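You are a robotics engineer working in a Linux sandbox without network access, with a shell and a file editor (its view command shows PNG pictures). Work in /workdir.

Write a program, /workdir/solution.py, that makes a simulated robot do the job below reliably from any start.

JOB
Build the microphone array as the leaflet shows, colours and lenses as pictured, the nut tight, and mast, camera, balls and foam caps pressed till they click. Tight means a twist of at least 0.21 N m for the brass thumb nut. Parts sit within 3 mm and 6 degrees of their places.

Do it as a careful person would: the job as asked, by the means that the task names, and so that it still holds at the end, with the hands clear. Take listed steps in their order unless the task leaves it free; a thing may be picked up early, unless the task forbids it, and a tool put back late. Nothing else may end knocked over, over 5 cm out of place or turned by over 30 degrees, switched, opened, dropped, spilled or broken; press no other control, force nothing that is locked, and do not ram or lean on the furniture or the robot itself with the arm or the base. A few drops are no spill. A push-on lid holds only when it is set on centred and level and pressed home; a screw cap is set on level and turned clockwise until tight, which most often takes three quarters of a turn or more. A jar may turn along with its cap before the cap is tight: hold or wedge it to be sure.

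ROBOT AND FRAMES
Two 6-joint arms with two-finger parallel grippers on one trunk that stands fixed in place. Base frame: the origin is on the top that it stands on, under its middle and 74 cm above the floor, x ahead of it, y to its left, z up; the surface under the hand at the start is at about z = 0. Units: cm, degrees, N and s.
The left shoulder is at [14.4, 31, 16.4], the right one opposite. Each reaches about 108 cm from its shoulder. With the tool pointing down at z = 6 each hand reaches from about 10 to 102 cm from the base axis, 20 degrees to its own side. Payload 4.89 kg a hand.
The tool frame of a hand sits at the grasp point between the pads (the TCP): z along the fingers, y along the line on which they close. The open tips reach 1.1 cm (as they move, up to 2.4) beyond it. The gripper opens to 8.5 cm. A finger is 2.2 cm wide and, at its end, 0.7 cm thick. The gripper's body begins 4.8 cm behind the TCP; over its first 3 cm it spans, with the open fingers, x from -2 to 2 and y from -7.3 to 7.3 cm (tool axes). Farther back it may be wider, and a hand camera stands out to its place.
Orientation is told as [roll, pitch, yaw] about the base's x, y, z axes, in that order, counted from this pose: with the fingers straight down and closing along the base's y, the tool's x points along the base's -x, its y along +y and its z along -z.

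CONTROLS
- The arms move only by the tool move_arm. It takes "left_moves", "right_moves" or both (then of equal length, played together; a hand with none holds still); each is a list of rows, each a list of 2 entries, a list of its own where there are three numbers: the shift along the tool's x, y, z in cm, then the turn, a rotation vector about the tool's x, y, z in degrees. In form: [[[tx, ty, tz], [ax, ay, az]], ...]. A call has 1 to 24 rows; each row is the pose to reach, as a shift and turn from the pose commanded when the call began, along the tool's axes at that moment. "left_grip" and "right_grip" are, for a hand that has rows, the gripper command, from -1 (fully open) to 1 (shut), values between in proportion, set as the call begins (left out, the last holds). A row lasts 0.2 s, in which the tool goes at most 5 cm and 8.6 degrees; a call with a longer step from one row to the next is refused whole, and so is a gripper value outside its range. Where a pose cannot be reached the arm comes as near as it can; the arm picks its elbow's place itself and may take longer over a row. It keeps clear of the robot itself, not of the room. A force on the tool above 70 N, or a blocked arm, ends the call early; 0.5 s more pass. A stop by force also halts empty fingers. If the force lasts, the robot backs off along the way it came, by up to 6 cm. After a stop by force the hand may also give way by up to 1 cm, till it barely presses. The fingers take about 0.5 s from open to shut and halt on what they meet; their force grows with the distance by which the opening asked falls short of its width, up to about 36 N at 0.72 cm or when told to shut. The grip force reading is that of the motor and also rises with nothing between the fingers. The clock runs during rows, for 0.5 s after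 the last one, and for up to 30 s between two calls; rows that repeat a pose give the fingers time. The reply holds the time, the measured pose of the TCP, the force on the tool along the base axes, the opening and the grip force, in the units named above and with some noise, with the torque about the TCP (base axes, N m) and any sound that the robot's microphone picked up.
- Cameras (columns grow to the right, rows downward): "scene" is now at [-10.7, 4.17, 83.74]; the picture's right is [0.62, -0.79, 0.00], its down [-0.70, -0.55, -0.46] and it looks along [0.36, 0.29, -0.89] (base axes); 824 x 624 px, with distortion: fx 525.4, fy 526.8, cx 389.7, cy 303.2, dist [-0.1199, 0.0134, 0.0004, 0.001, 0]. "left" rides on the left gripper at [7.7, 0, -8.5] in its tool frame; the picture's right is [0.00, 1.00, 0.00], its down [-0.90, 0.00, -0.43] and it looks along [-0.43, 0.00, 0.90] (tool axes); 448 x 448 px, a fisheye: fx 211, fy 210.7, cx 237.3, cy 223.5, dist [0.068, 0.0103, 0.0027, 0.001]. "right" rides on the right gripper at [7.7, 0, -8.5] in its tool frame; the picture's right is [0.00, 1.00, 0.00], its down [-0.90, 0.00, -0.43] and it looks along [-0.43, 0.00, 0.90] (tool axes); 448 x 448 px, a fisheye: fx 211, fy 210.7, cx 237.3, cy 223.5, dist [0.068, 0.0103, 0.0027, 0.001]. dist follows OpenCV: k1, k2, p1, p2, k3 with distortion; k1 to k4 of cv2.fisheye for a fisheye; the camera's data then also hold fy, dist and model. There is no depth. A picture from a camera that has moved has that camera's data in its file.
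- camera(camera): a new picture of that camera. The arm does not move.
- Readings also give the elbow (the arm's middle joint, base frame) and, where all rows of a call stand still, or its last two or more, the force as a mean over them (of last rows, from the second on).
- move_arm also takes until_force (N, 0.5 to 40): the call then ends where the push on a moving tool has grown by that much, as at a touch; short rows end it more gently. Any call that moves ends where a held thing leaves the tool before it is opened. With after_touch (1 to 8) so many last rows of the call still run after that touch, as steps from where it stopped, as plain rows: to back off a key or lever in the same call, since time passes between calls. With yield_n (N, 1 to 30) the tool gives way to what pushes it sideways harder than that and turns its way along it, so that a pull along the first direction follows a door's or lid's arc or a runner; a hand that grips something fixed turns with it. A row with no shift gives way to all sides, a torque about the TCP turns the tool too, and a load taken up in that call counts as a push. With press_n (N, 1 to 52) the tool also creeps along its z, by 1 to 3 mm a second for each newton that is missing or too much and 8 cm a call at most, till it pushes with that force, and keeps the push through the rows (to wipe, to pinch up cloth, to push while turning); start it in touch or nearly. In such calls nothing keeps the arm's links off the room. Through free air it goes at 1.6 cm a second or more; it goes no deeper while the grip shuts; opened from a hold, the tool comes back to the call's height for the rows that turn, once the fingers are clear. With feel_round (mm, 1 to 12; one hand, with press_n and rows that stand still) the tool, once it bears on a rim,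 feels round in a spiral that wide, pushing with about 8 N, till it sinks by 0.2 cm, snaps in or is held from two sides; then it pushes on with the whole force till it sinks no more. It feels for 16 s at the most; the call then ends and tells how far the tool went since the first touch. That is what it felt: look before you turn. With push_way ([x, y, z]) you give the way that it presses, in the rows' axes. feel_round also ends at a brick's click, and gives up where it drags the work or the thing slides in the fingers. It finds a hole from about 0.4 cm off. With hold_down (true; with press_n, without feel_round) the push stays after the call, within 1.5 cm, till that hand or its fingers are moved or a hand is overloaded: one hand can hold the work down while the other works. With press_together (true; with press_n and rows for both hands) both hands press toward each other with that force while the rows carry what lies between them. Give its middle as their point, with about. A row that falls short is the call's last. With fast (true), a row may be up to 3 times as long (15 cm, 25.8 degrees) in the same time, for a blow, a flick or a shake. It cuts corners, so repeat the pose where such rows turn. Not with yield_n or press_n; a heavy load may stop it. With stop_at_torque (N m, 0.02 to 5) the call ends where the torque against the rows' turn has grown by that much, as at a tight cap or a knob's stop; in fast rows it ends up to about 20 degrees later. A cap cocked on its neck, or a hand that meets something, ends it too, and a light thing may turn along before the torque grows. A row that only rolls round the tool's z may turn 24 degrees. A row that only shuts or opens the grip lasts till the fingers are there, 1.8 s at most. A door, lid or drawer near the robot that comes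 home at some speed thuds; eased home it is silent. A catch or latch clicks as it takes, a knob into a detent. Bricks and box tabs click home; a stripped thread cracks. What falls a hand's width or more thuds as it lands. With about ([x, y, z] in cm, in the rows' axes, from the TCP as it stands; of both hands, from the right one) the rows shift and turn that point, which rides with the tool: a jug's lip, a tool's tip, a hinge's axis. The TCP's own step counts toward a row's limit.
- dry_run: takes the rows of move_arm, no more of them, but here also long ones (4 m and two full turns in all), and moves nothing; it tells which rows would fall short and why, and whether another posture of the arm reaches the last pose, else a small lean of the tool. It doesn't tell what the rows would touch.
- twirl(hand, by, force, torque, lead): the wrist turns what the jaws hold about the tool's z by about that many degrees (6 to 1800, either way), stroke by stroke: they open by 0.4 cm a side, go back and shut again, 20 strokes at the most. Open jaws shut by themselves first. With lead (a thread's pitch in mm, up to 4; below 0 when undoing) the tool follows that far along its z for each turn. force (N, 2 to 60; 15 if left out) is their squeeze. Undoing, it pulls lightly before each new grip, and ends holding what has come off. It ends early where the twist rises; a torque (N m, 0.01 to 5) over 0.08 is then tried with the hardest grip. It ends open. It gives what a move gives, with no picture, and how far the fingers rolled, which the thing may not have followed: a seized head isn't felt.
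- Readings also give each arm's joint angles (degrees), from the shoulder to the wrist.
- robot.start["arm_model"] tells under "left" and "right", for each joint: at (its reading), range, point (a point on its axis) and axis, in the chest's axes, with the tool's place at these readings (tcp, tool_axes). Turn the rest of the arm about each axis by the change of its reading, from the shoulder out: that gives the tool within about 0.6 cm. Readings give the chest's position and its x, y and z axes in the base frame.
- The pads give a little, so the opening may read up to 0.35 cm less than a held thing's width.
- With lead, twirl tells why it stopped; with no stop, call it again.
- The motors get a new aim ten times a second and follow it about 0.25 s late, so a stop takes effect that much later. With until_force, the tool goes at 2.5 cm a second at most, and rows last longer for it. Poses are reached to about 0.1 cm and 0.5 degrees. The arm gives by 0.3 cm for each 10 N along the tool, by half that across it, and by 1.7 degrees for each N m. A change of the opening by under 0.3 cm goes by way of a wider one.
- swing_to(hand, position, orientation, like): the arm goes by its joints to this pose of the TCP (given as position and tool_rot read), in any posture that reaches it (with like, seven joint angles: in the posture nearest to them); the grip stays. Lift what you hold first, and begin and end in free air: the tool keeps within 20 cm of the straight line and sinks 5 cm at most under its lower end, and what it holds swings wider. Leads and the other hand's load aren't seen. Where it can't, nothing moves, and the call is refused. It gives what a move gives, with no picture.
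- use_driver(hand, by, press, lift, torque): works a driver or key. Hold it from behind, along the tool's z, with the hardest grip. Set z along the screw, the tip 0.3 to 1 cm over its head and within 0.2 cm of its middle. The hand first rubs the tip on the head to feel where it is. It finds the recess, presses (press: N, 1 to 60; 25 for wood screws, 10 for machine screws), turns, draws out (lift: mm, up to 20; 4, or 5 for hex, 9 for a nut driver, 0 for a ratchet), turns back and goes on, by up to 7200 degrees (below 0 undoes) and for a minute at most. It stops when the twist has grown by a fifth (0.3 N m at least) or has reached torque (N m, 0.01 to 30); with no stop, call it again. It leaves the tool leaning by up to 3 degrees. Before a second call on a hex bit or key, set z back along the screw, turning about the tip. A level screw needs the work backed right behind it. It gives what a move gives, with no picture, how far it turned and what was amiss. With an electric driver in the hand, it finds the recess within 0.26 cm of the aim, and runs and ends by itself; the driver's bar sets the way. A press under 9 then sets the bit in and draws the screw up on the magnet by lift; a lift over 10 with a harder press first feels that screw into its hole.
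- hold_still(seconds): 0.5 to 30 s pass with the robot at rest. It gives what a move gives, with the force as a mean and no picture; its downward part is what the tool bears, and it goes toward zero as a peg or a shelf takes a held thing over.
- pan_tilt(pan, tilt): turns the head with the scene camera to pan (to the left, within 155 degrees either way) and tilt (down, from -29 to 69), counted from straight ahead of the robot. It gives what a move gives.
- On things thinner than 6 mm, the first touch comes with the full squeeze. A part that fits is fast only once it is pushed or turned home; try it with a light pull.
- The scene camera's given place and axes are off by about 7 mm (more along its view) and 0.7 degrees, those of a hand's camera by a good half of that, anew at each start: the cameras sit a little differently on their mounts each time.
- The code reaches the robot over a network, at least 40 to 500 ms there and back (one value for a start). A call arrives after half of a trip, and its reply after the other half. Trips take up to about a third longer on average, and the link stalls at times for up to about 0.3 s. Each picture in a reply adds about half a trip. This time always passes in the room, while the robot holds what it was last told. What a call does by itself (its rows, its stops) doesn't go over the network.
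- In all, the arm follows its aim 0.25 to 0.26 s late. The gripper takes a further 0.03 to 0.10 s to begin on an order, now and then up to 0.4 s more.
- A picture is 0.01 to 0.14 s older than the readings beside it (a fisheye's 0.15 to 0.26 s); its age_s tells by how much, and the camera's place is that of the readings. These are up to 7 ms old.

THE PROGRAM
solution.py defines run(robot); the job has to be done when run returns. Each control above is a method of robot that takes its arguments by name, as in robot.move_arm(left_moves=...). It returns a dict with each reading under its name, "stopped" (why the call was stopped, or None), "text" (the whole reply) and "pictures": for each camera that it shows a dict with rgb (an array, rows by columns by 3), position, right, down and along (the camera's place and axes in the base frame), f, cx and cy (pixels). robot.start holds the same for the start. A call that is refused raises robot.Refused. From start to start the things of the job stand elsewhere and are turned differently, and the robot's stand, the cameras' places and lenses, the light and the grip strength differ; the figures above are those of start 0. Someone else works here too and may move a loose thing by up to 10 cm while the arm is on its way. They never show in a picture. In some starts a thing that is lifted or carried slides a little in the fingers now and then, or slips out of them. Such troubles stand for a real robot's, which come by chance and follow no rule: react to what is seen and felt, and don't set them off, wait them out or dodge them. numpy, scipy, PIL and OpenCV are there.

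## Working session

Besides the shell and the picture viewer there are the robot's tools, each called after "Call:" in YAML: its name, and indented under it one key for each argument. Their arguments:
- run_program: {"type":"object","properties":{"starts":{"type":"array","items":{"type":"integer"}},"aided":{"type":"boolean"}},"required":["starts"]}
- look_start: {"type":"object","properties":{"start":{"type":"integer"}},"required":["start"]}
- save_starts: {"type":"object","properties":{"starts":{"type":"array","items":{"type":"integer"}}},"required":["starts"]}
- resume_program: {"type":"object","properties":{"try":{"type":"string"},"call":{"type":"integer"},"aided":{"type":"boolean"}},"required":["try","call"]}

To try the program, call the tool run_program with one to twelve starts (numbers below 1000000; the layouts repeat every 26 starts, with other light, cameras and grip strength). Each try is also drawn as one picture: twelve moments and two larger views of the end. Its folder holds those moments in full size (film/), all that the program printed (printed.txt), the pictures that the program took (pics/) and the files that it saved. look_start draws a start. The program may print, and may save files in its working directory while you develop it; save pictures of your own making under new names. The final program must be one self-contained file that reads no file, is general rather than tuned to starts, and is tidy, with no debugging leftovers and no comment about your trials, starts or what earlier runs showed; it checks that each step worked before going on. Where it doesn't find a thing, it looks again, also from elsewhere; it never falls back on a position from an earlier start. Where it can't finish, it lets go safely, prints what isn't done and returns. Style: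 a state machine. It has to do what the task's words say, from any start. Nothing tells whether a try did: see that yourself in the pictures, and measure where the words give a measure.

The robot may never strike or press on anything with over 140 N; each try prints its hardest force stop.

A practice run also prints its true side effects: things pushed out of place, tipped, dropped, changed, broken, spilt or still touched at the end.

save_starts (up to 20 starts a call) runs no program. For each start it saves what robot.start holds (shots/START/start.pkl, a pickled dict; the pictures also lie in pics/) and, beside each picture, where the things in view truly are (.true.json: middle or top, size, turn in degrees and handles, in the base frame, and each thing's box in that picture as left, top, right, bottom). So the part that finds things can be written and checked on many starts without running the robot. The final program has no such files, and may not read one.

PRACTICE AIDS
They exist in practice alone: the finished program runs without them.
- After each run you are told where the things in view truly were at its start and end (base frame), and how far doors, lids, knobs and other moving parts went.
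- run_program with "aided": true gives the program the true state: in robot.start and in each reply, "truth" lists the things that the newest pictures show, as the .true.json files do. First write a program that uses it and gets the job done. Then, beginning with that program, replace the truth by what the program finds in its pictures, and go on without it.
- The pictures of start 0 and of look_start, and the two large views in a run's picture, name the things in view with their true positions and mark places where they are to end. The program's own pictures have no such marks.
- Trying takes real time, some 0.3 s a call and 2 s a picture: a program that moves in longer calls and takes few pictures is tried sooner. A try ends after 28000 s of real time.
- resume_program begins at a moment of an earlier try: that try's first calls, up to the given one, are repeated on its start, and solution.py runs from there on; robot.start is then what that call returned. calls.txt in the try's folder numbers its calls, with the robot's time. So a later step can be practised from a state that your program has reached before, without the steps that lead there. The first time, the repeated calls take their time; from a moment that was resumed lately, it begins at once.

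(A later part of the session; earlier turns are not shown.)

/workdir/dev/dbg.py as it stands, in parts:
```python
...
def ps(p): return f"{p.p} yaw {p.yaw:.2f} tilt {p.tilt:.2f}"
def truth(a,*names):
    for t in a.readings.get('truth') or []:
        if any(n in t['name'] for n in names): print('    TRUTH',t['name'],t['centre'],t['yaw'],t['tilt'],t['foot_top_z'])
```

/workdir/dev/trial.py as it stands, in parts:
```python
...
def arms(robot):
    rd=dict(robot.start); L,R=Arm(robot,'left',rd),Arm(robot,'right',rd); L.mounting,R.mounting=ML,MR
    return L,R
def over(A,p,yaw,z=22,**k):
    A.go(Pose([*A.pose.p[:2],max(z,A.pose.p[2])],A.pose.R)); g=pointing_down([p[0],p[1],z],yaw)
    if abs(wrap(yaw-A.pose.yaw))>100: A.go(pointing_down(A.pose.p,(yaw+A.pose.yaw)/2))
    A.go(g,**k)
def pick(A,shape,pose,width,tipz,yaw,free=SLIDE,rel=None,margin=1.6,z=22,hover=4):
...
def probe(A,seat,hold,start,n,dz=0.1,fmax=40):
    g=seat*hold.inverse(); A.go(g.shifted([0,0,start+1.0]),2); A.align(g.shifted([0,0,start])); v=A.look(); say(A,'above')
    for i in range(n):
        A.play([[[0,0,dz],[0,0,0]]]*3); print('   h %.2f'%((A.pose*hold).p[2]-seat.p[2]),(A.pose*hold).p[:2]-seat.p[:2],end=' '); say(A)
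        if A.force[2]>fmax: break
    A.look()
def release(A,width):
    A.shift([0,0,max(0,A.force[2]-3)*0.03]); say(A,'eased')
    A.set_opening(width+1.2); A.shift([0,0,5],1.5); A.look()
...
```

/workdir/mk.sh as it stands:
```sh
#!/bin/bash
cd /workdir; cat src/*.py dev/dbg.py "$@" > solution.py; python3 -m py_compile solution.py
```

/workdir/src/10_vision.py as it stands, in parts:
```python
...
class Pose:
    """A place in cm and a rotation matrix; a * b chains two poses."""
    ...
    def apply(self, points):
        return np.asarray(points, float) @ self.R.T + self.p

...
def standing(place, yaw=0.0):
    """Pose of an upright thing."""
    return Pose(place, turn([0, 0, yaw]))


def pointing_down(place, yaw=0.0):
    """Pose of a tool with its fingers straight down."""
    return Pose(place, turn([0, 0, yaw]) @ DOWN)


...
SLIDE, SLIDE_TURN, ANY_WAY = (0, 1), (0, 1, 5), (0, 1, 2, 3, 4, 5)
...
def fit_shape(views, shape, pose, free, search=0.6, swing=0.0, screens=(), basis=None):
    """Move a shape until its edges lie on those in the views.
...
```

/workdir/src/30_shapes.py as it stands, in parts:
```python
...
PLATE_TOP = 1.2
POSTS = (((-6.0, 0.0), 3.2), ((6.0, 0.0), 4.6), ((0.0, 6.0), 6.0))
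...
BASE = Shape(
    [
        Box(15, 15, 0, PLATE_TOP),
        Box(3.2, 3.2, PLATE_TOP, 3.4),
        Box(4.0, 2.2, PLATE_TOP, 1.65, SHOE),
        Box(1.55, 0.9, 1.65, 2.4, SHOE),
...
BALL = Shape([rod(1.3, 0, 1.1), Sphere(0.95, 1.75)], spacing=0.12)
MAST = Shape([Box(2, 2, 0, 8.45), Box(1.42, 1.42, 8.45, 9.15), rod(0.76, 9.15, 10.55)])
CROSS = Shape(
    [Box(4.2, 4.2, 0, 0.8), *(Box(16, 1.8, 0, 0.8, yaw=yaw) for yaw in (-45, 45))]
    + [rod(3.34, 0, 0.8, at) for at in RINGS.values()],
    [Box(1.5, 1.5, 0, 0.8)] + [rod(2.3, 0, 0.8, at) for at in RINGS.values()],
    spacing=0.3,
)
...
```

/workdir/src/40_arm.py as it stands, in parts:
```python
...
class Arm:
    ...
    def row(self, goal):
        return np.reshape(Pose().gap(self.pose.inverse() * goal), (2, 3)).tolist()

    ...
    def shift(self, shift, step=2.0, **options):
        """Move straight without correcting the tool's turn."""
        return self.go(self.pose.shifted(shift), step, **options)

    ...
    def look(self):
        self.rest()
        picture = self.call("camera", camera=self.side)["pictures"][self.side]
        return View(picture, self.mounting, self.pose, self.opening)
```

```bash
cd /workdir; ls runs/010_start0; tail -5 runs/010_start0/calls.txt; tail -30 runs/010_start0/printed.txt | cut -c1-260; python3 -c "
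import json
d=json.load(open('shots/0/pics/000_scene.true.json')) if __import__('os').path.exists('shots/0/pics/000_scene.true.json') else None
print(json.dumps(d)[:3000])
"; ls shots/0 shots/0/pics
```

```text
calls.txt
film
film.png
pics
printed.txt
solution.py
views.pkl
271 315.6 s move_arm
272 317.2 s move_arm
273 318.3 s hold_still
274 318.4 s camera
275 318.5 s dry_run
   h 0.81 [ 0. -0.] [19]  t 285.6 [49.95, -20.09, 8.83] [0.1, 0.1, 90.1] F [-0.3, 0.4, 0.1] M [-0.03, 0.05, -0.03] w 1.85 35.6 []
   h 0.73 [-0.03 -0.01] [19]  t 286.7 [49.92, -20.1, 8.75] [0.1, 0.1, 90.1] F [-0.4, 0.2, -0.2] M [0.0, 0.02, -0.03] w 1.81 35.8 []
   h 0.60 [-0.02 -0.  ] [19]  t 287.9 [49.93, -20.09, 8.62] [0.1, 0.1, 90.1] F [-0.1, -0.5, -0.3] M [0.0, 0.02, -0.01] w 1.81 35.6 []
   h 0.48 [-0.01  0.01] [19]  t 289.0 [49.94, -20.08, 8.5] [0.1, 0.1, 90.1] F [0.7, 0.4, 1.1] M [0.0, 0.02, -0.01] w 1.81 35.4 []
   h 0.38 [0.03 0.07] [19]  t 290.2 [49.98, -20.02, 8.4] [0.2, 0.1, 90.1] F [-2.2, -1.2, -0.2] M [-0.04, 0.02, 0.0] w 1.81 36.2 []
   h 0.30 [0.04 0.05] [19]  t 291.3 [49.99, -20.04, 8.32] [0.2, 0.1, 90.1] F [-0.3, 0.4, -0.3] M [-0.02, 0.0, -0.03] w 1.81 35.5 []
   h 0.16 [0.02 0.04] [19]  t 292.5 [49.97, -20.05, 8.18] [0.2, 0.1, 90.1] F [-0.6, -1.0, -0.3] M [0.02, 0.02, 0.0] w 1.81 36.2 []
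   h 0.11 [ 0.02 -0.  ] [19]  t 293.7 [49.97, -20.09, 8.13] [0.2, 0.1, 90.0] F [-1.1, 0.6, 0.5] M [0.01, 0.02, -0.02] w 1.81 35.6 []
   h 0.01 [-0.01  0.03] [19]  t 294.9 [49.94, -20.06, 8.03] [0.2, 0.0, 90.0] F [-1.7, 0.6, -0.2] M [0.01, -0.04, 0.0] w 1.81 35.9 ['heard: snap']
   h 0.01 [-0.01  0.03] [19]  t 296.0 [49.95, -20.06, 8.03] [0.3, 0.1, 90.1] F [-5.7, 1.2, 3.4] M [0.0, 0.08, -0.01] w 1.81 35.7 []
   h 0.01 [-0.01  0.03] [19]  t 297.2 [49.95, -20.06, 8.03] [0.3, 0.1, 90.1] F [-7.1, 0.2, 6.9] M [0.04, 0.13, -0.03] w 1.81 36.2 []
   h 0.01 [-0.01  0.03] [19]  t 298.4 [49.95, -20.05, 8.03] [0.3, 0.2, 90.1] F [-4.9, -3.0, 8.0] M [-0.04, 0.12, -0.04] w 1.81 35.8 []
   h 0.01 [-0.01  0.03] [19]  t 299.5 [49.95, -20.05, 8.03] [0.3, 0.2, 90.1] F [-5.9, -1.9, 12.0] M [-0.05, 0.16, 0.01] w 1.81 35.6 []
   h 0.01 [-0.01  0.03] [19]  t 300.7 [49.94, -20.06, 8.03] [0.2, 0.1, 90.1] F [-5.1, -1.0, 12.5] M [0.0, 0.14, 0.02] w 1.81 35.7 []
   h 0.01 [0.   0.03] [19]  t 301.8 [49.95, -20.06, 8.03] [0.1, 0.1, 90.1] F [-5.3, 0.0, 14.6] M [-0.02, 0.15, 0.02] w 1.81 35.2 []
   h 0.00 [-0.    0.03] [19]  t 303.0 [49.95, -20.06, 8.02] [0.2, 0.0, 90.1] F [-8.2, 1.2, 17.6] M [-0.02, 0.19, 0.0] w 1.84 35.4 []
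   h 0.00 [0.01 0.04] [19]  t 304.1 [49.96, -20.06, 8.02] [0.2, -0.1, 90.1] F [-9.6, 0.9, 21.2] M [0.02, 0.22, 0.02] w 1.84 35.8 []
   h 0.00 [0.   0.04] [19]  t 305.3 [49.96, -20.06, 8.02] [0.3, -0.1, 90.1] F [-9.4, 1.0, 23.9] M [0.06, 0.27, 0.0] w 1.84 35.3 []
   h 0.00 [0.   0.03] [19]  t 306.5 [49.96, -20.07, 8.02] [0.3, -0.1, 90.1] F [-11.5, 0.2, 26.1] M [0.04, 0.25, -0.05] w 1.84 35.9 []
   h -0.01 [0.01 0.03] [19]  t 307.6 [49.96, -20.06, 8.01] [0.2, 0.0, 90.1] F [-9.4, -1.8, 27.7] M [0.01, 0.24, 0.03] w 1.84 35.9 []
   h -0.02 [0.02 0.03] [19]  t 308.8 [49.97, -20.07, 8.0] [0.2, -0.1, 90.1] F [-11.7, 0.0, 30.7] M [0.01, 0.24, -0.01] w 1.84 35.7 []
   h -0.02 [0.02 0.03] [19]  t 309.9 [49.97, -20.06, 8.0] [0.1, 0.0, 90.1] F [-10.9, -2.2, 33.7] M [-0.02, 0.25, -0.03] w 1.84 36.5 []
   h -0.09 [0.03 0.01] [19]  t 311.1 [49.97, -20.08, 7.93] [0.0, 0.1, 90.1] F [-10.1, -1.5, 33.7] M [-0.01, 0.24, 0.01] w 1.84 35.8 []
   h -0.19 [0.03 0.05] [19]  t 312.3 [49.97, -20.04, 7.83] [0.0, 0.1, 90.1] F [-11.9, -1.5, 33.7] M [0.01, 0.24, 0.05] w 1.84 35.8 []
    TRUTH marker ball [9.6, 1.7, 1.3] -91.0 0 [0.0, 2.7]
    TRUTH marker ball [49.9, -8.0, 4.6] -77.0 0 [3.2, 5.9]
[20] eased t 314.2 [49.97, -20.04, 7.82] [-0.1, 0.0, 90.0] F [-5.6, -0.7, 10.6] M [-0.03, 0.06, -0.02] w 1.84 36.1 []
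    TRUTH marker ball [9.6, 1.7, 1.3] -91.0 0 [0.0, 2.7]
    TRUTH marker ball [49.9, -8.0, 4.6] -77.0 0 [3.2, 5.9]
every row is in reach
{"time_s": 0.0, "things": [{"name": "array base", "centre": [24.4, 39.7, 3.4], "size": [15.0, 15.0, 6.7], "yaw": -71.0, "tilt": 0, "foot_top_z": [0.0, 6.7], "box": [395, 254, 400, 270]}, {"name": "white cross", "centre": [26.6, 60.1, 0.4], "size": [16.6, 16.6, 0.8], "yaw": 0.0, "tilt": 0, "foot_top_z": [0.0, 0.8]}, {"name": "rubber mount", "centre": [24.9, 24.9, 0.9], "size": [3.0, 3.0, 1.8], "yaw": -94.0, "tilt": 0, "foot_top_z": [0.0, 1.8], "box": [405, 309, 423, 327]}, {"name": "red pencil microphone", "centre": [31.7, 15.1, 3.7], "size": [2.2, 2.2, 6.2], "yaw": -94.0, "tilt": 0, "foot_top_z": [0.6, 6.8], "box": [478, 304, 492, 322]}, {"name": "rubber mount", "centre": [14.1, 19.1, 0.9], "size": [3.0, 3.0, 1.8], "yaw": -76.0, "tilt": 0, "foot_top_z": [0.0, 1.8], "box": [395, 374, 413, 394]}, {"name": "yellow pencil microphone", "centre": [32.4, 25.5, 3.7], "size": [2.2, 2.2, 6.2], "yaw": -94.0, "tilt": 0, "foot_top_z": [0.6, 6.8], "box": [431, 269, 445, 286]}, {"name": "rubber mount", "centre": [25.5, 17.6, 0.9], "size": [3.0, 3.0, 1.8], "yaw": -100.0, "tilt": 0, "foot_top_z": [0.0, 1.8], "box": [442, 331, 460, 349]}, {"name": "green pencil microphone", "centre": [31.3, 9.9, 3.7], "size": [2.2, 2.2, 6.2], "yaw": -94.0, "tilt": 0, "foot_top_z": [0.6, 6.8], "box": [502, 323, 517, 341]}, {"name": "rubber mount", "centre": [24.4, 9.4, 0.9], "size": [3.0, 3.0, 1.8], "yaw": -83.0, "tilt": 0, "foot_top_z": [0.0, 1.8], "box": [478, 362, 497, 382]}, {"name": "blue pencil microphone", "centre": [32.0, 20.3, 3.7], "size": [2.2, 2.2, 6.2], "yaw": -94.0, "tilt": 0, "foot_top_z": [0.6, 6.8], "box": [455, 285, 468, 304]}, {"name": "square mast", "centre":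 [21.1, 75.5, 5.3], "size": [2.0, 2.0, 10.6], "yaw": -101.0, "tilt": 0, "foot_top_z": [0.0, 10.6]}, {"name": "brass thumb nut", "centre": [16.0, 74.3, 0.8], "size": [3.0, 3.0, 1.5], "yaw": -106.0, "tilt": 0, "foot_top_z": [0.0, 1.5]}, {"name": "stereo camera", "centre": [38.3, 70.4, 1.7], "size": [4.8, 2.4, 3.4], "yaw": -81.0, "tilt": 0, "foot_top_z": [0.0, 3.4], "box": [267, 141, 291, 155]}, {"name": "round foam cap", "centre": [8.8, 28.8, 1.9], "size": [2.9, 2.9, 3.7], "yaw": -72.0, "tilt": 0, "foot_top_z": [0.0, 3.7], "box": [329, 362, 347, 385]}, {"name": "round foam cap", "centre": [15.4, 24.5, 1.9], "size": [2.9, 2.9, 3.7], "yaw": -73.0, "tilt": 0, "foot_top_z": [0.0, 3.7], "box": [374, 349, 392, 370]}, {"name": "round foam cap", "centre": [6.6, 22.5, 1.9], "size": [2.9, 2.9, 3.7], "yaw": -65.0, "tilt": 0, "foot_top_z": [0.0, 3.7], "box": [349, 396, 368, 418]}]}
shots/0:
pics
start.pkl

shots/0/pics:
000_left.json
000_left.png
000_left.true.json
000_right.json
000_right.png
000_right.true.json
000_scene.json
000_scene.png
000_scene.true.json
```

View /workdir/start0/pics/000_scene.png

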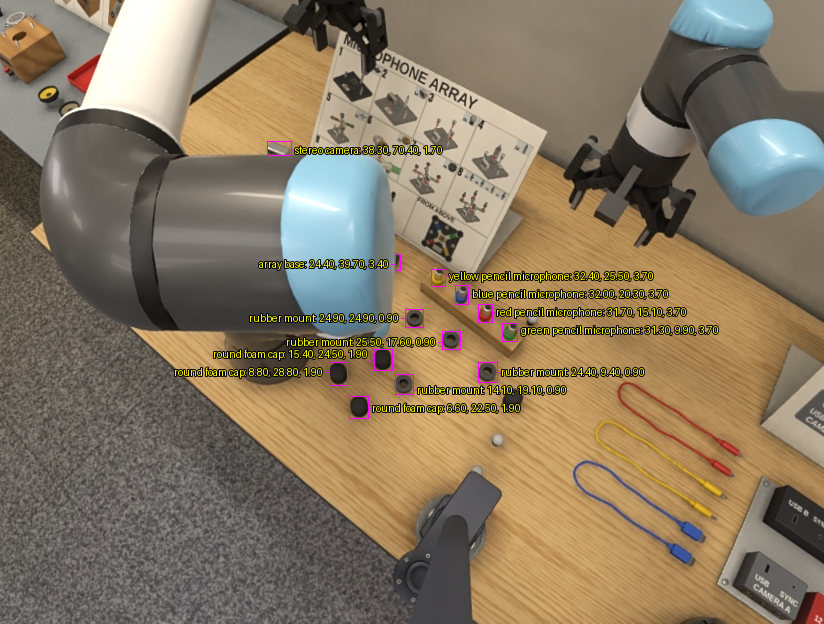

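View /workdir/dev/leaf0.png

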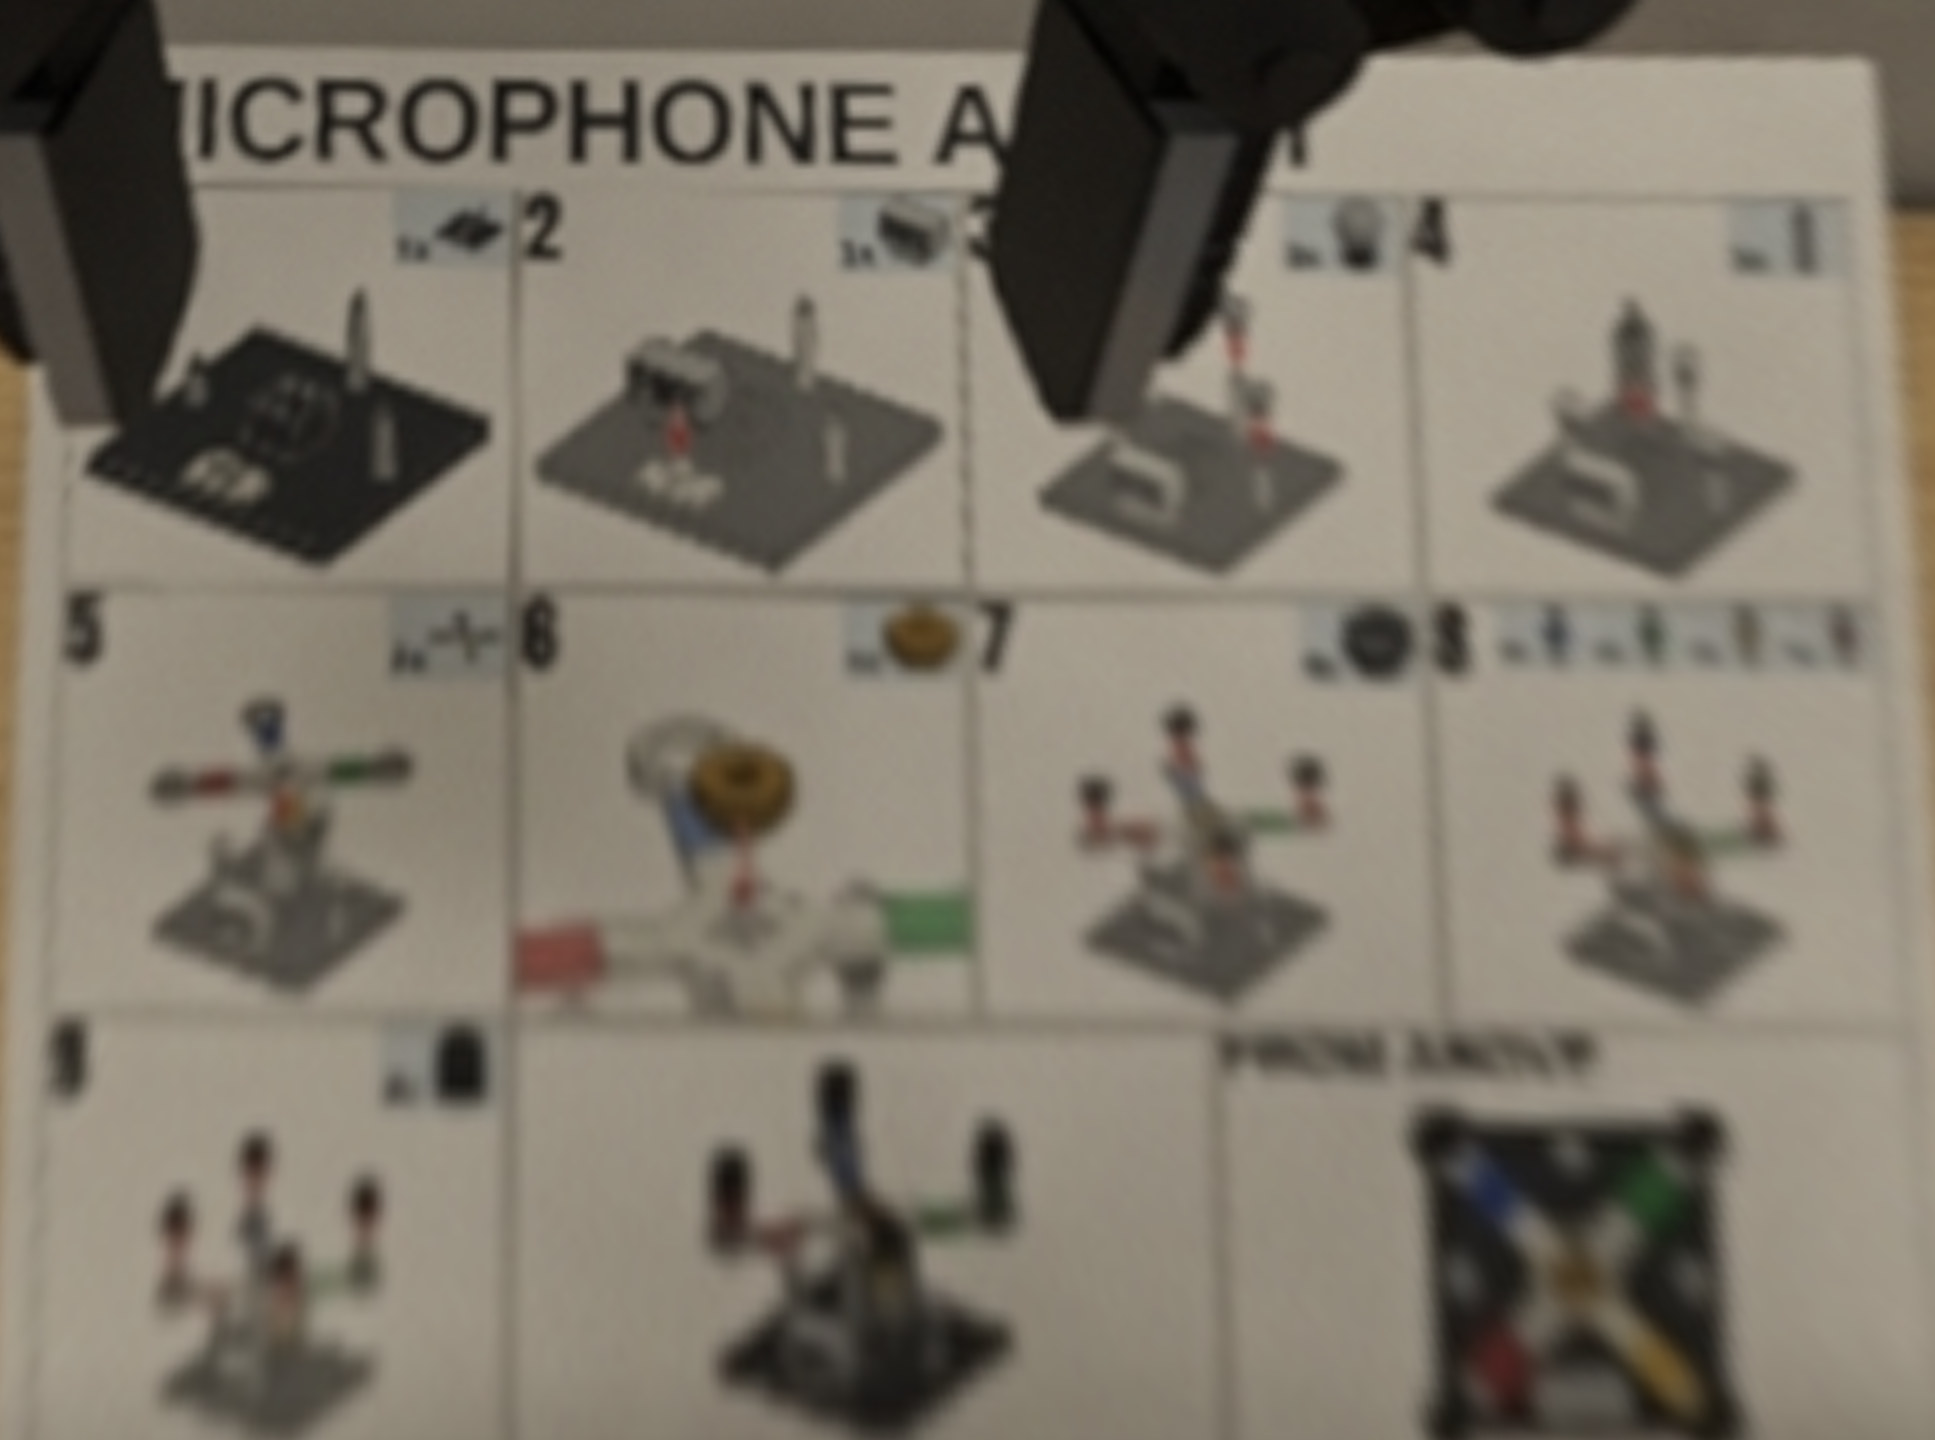

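View /workdir/runs/010_start0/film.png

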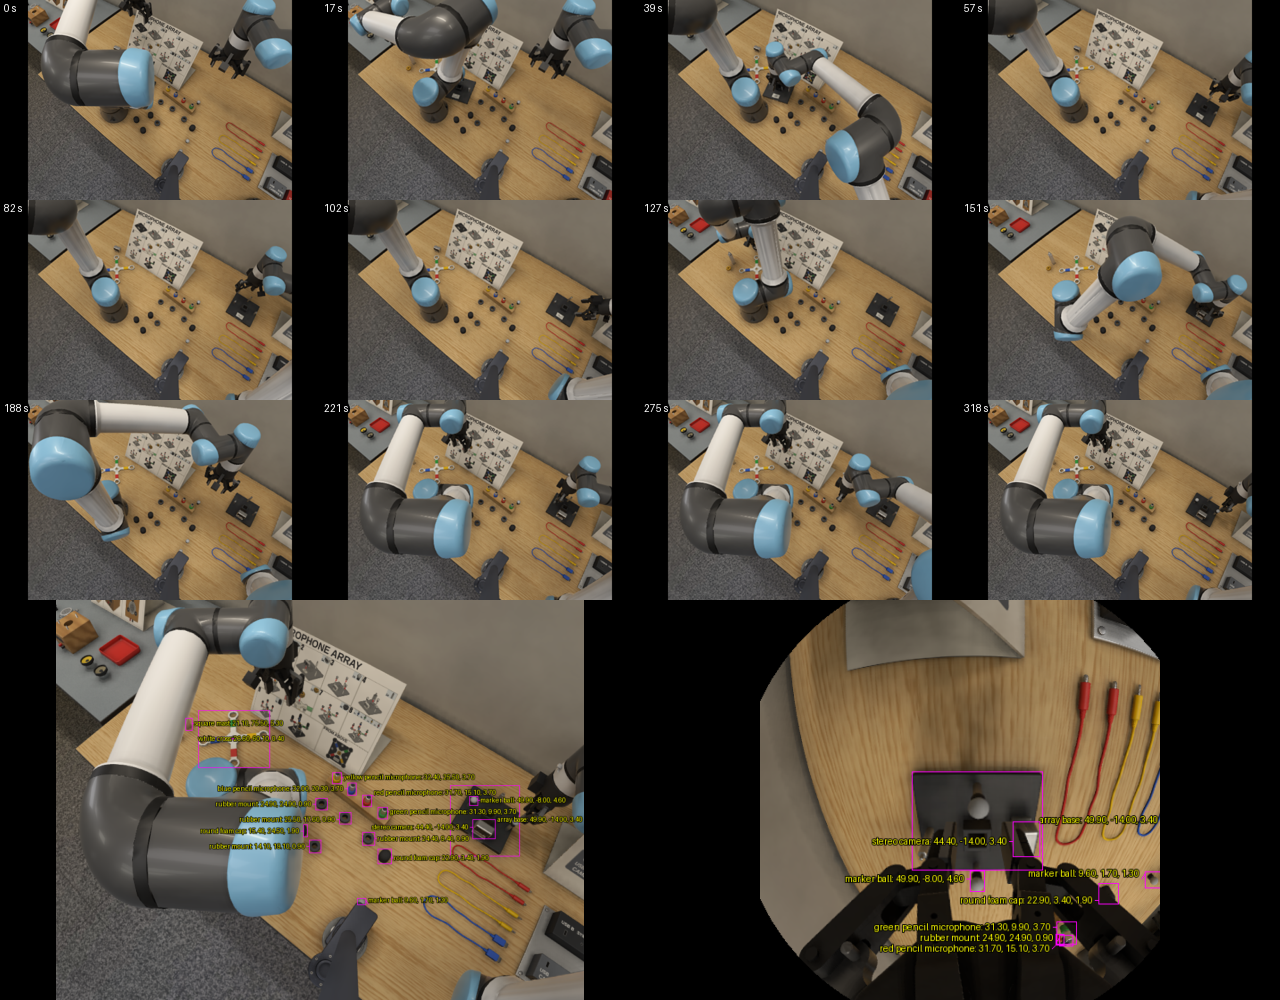

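```bash
cd /workdir; cat > dev/e7.py <<'EOF'
def run(robot):
    L,R=arms(robot)
    base=standing([49.95,-14.05,0],-90)
    hold=pick(R,BALL,standing([9.6,1.7,0]),1.9,1.0,170)
    R.shift([6,0,4]); over(R,[50,-14],90,18)
    v=R.look(); f=fit_shape([v],BASE,base,SLIDE_TURN,0.6,3,screens=[(BALL,R.pose*hold)]); base=f.pose; print('base',ps(base),f.support)
    seat=standing(base.apply([*POSTS[2][0],POSTS[2][1]])); seat=Pose(seat.p,(R.pose*hold).R)
    probe(R,seat,hold,0.8,14,fmax=12); truth(R,'ball')
    release(R,1.9); truth(R,'ball')
    over(R,[35,-45],0,45)
    # mast
    over(L,[33,62],0,24)
    mast=standing([21.1,75.5,0],-101)
    hold=pick(L,MAST,mast,2.0,5.5,-11,SLIDE_TURN,90,z=24,hover=5)
    over(L,[33,62],0,24); over(L,[33,45],0,24); over(L,[36,5],0,24); over(L,[50,-14],0,18)
    v=L.look(); f=fit_shape([v],BASE,base,SLIDE_TURN,0.6,3,screens=[(MAST,L.pose*hold)]); base=f.pose; print('base',ps(base),f.support)
    probe(L,base*standing([0,0,PLATE_TOP]),hold,2.6,25,dz=0.15,fmax=25); truth(L,'mast','base')
    release(L,2.0); truth(L,'mast','base')
    over(L,[36,5],0,24); over(L,[33,45],0,24)
    cross=standing([26.6,60.1,0],0)
    print(robot.dry_run(left_moves=[L.row(pointing_down([26.6,60.1,12],0)),L.row(pointing_down([26.6,60.1,2.5],0))])['text'])
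    hold=pick(L,CROSS,cross,4.7,0.15,0,SLIDE_TURN,0,z=24,hover=6,margin=2)
    over(L,[33,45],0,24); over(L,[36,5],0,24); over(L,[50,-14],-90,19)
    v=L.look(); f=fit_shape([v],BASE,base,SLIDE_TURN,0.6,3,screens=[(CROSS,L.pose*hold)]); base=f.pose; print('base',ps(base),f.support)
    f=fit_shape([v],MAST,base*standing([0,0,1.2]),(0,1,2,5),0.3,3,screens=[(CROSS,L.pose*hold)]); print('mast',ps(f.pose),f.support)
    probe(L,base*standing([0,0,PLATE_TOP+8.45]),hold,2.4,25,dz=0.15,fmax=10); truth(L,'mast','base','cross')
    release(L,4.7); truth(L,'mast','base','cross')
EOF
./mk.sh dev/trial.py dev/e7.py
```

```text
(no output)
```

Call:
resume_program:
  try: "010_start0"
  call: 275
  aided: true

```text
start 0: the program ran to its end; ended at 541 s after 192 calls; force stops 0; side effects: none; picture: runs/011_start0/film.png
truly, at the start (base frame, cm): array base middle [24.4, 39.7, 3.4], turned -71.0 degrees; white cross middle [26.6, 60.1, 0.4], turned 0.0 degrees; rubber mount middle [24.9, 24.9, 0.9], turned -94.0 degrees; red pencil microphone middle [31.7, 15.1, 3.7], turned -94.0 degrees; rubber mount middle [14.1, 19.1, 0.9], turned -76.0 degrees; yellow pencil microphone middle [32.4, 25.5, 3.7], turned -94.0 degrees; rubber mount middle [25.5, 17.6, 0.9], turned -100.0 degrees; green pencil microphone middle [31.3, 9.9, 3.7], turned -94.0 degrees; rubber mount middle [24.4, 9.4, 0.9], turned -83.0 degrees; blue pencil microphone middle [32.0, 20.3, 3.7], turned -94.0 degrees; square mast middle [21.1, 75.5, 5.3], turned -101.0 degrees; brass thumb nut middle [16.0, 74.3, 0.8], turned -106.0 degrees; stereo camera middle [38.3, 70.4, 1.7], turned -81.0 degrees; round foam cap middle [8.8, 28.8, 1.9], turned -72.0 degrees; round foam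 cap middle [15.4, 24.5, 1.9], turned -73.0 degrees; round foam cap middle [6.6, 22.5, 1.9], turned -65.0 degrees
truly, at the end (base frame, cm): array base middle [49.9, -14.0, 3.4], turned -90.0 degrees; white cross middle [50.0, -14.1, 10.1], turned -90.0 degrees; rubber mount middle [24.9, 24.9, 0.9], turned -94.0 degrees; red pencil microphone middle [31.7, 15.1, 3.7], turned -94.0 degrees; rubber mount middle [14.1, 19.1, 0.9], turned -76.0 degrees; yellow pencil microphone middle [32.4, 25.5, 3.7], turned -94.0 degrees; rubber mount middle [25.5, 17.6, 0.9], turned -100.0 degrees; green pencil microphone middle [31.3, 9.9, 3.7], turned -94.0 degrees; rubber mount middle [24.4, 9.4, 0.9], turned -83.0 degrees; blue pencil microphone middle [32.0, 20.3, 3.7], turned -94.0 degrees; square mast middle [49.9, -14.0, 6.5], turned -89.0 degrees; brass thumb nut middle [16.0, 74.3, 0.8], turned -106.0 degrees; stereo camera middle [44.4, -14.1, 3.4], turned -90.0 degrees; round foam cap middle [8.8, 28.8, 1.9], turned -72.0 degrees; round foam cap middle [15.4, 24.5, 1.9], turned -73.0 degrees; round foam cap middle [6.6, 22.5, 1.9], turned -65.0 degrees
8 -0.05] [19]  t 518.7 [49.98, -14.08, 13.63] [0.2, 0.1, -89.7] F [-0.1, -0.1, -0.6] M [-0.02, 0.0, 0.0] w 4.66 34.3 []
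   h 1.46 [ 0.08 -0.05] [19]  t 519.9 [49.98, -14.08, 13.45] [0.2, 0.1, -89.7] F [0.4, -0.5, -0.2] M [0.01, 0.0, -0.02] w 4.66 34.6 []
   h 1.33 [ 0.07 -0.04] [19]  t 521.0 [49.97, -14.07, 13.32] [0.2, 0.1, -89.7] F [-0.9, 1.1, -1.2] M [-0.01, 0.01, 0.01] w 4.66 34.4 []
   h 1.16 [ 0.06 -0.05] [19]  t 522.2 [49.96, -14.08, 13.15] [0.2, 0.1, -89.7] F [0.1, -0.2, -0.6] M [-0.02, -0.02, -0.04] w 4.66 34.8 []
   h 1.03 [ 0.07 -0.05] [19]  t 523.4 [49.97, -14.08, 13.02] [0.2, 0.1, -89.7] F [0.3, -0.1, -0.2] M [-0.01, 0.03, 0.0] w 4.66 35.1 []
   h 0.80 [ 0.07 -0.03] [19]  t 524.5 [49.97, -14.06, 12.79] [0.2, 0.1, -89.7] F [-1.0, -0.1, -1.2] M [-0.02, 0.01, 0.02] w 4.66 34.9 []
   h 0.69 [ 0.05 -0.06] [19]  t 525.7 [49.95, -14.09, 12.68] [0.2, 0.1, -89.7] F [-0.9, 0.3, -0.9] M [0.0, -0.02, 0.0] w 4.66 34.4 []
   h 0.61 [ 0.04 -0.05] [19]  t 526.8 [49.95, -14.08, 12.6] [0.1, 0.1, -89.7] F [-1.6, -0.1, 2.2] M [0.05, 0.04, -0.02] w 4.66 34.9 []
   h 0.35 [ 0.06 -0.03] [19]  t 528.0 [49.96, -14.06, 12.34] [0.2, 0.1, -89.7] F [-0.4, -0.2, -0.7] M [0.03, 0.0, -0.03] w 4.66 34.9 []
   h 0.23 [ 0.04 -0.04] [19]  t 529.1 [49.94, -14.07, 12.22] [0.2, 0.1, -89.7] F [-0.1, 0.3, -0.2] M [0.02, -0.02, 0.0] w 4.66 35.0 []
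   h 0.10 [ 0.04 -0.04] [19]  t 530.3 [49.94, -14.07, 12.09] [0.2, 0.1, -89.7] F [-0.3, -1.0, -0.4] M [-0.02, 0.02, -0.02] w 4.66 34.4 []
   h 0.06 [ 0.03 -0.04] [19]  t 531.5 [49.94, -14.07, 12.05] [0.1, 0.1, -89.7] F [-0.4, 0.0, 1.9] M [-0.02, 0.07, 0.0] w 4.66 34.4 []
   h 0.06 [ 0.04 -0.04] [19]  t 532.6 [49.95, -14.07, 12.05] [0.1, 0.0, -89.7] F [-0.5, 0.4, 4.4] M [-0.05, 0.08, 0.01] w 4.66 34.1 []
   h 0.06 [ 0.05 -0.06] [19]  t 533.9 [49.96, -14.09, 12.05] [0.0, 0.1, -89.7] F [-3.8, 5.0, 9.7] M [-0.02, 0.12, 0.01] w 4.66 34.6 []
   h 0.05 [ 0.04 -0.06] [19]  t 535.0 [49.95, -14.08, 12.04] [0.1, -0.1, -89.7] F [-2.7, 1.8, 11.3] M [-0.07, 0.11, 0.02] w 4.66 34.5 []
    TRUTH array base [49.9, -14.0, 3.4] -90.0 0 [0.0, 6.7]
    TRUTH white cross [50.0, -14.1, 10.1] -90.0 0 [9.7, 10.6]
    TRUTH square mast [49.9, -14.0, 6.5] -89.0 0 [1.2, 11.8]
[20] eased t 537.0 [49.95, -14.08, 12.05] [0.1, 0.0, -89.7] F [-1.8, 1.5, 6.3] M [-0.05, 0.09, 0.05] w 4.66 34.7 []
    TRUTH array base [49.9, -14.0, 3.4] -90.0 0 [0.0, 6.7]
    TRUTH white cross [50.0, -14.1, 10.1] -90.0 0 [9.7, 10.5]
    TRUTH square mast [49.9, -14.0, 6.5] -89.0 0 [1.2, 11.8]
```

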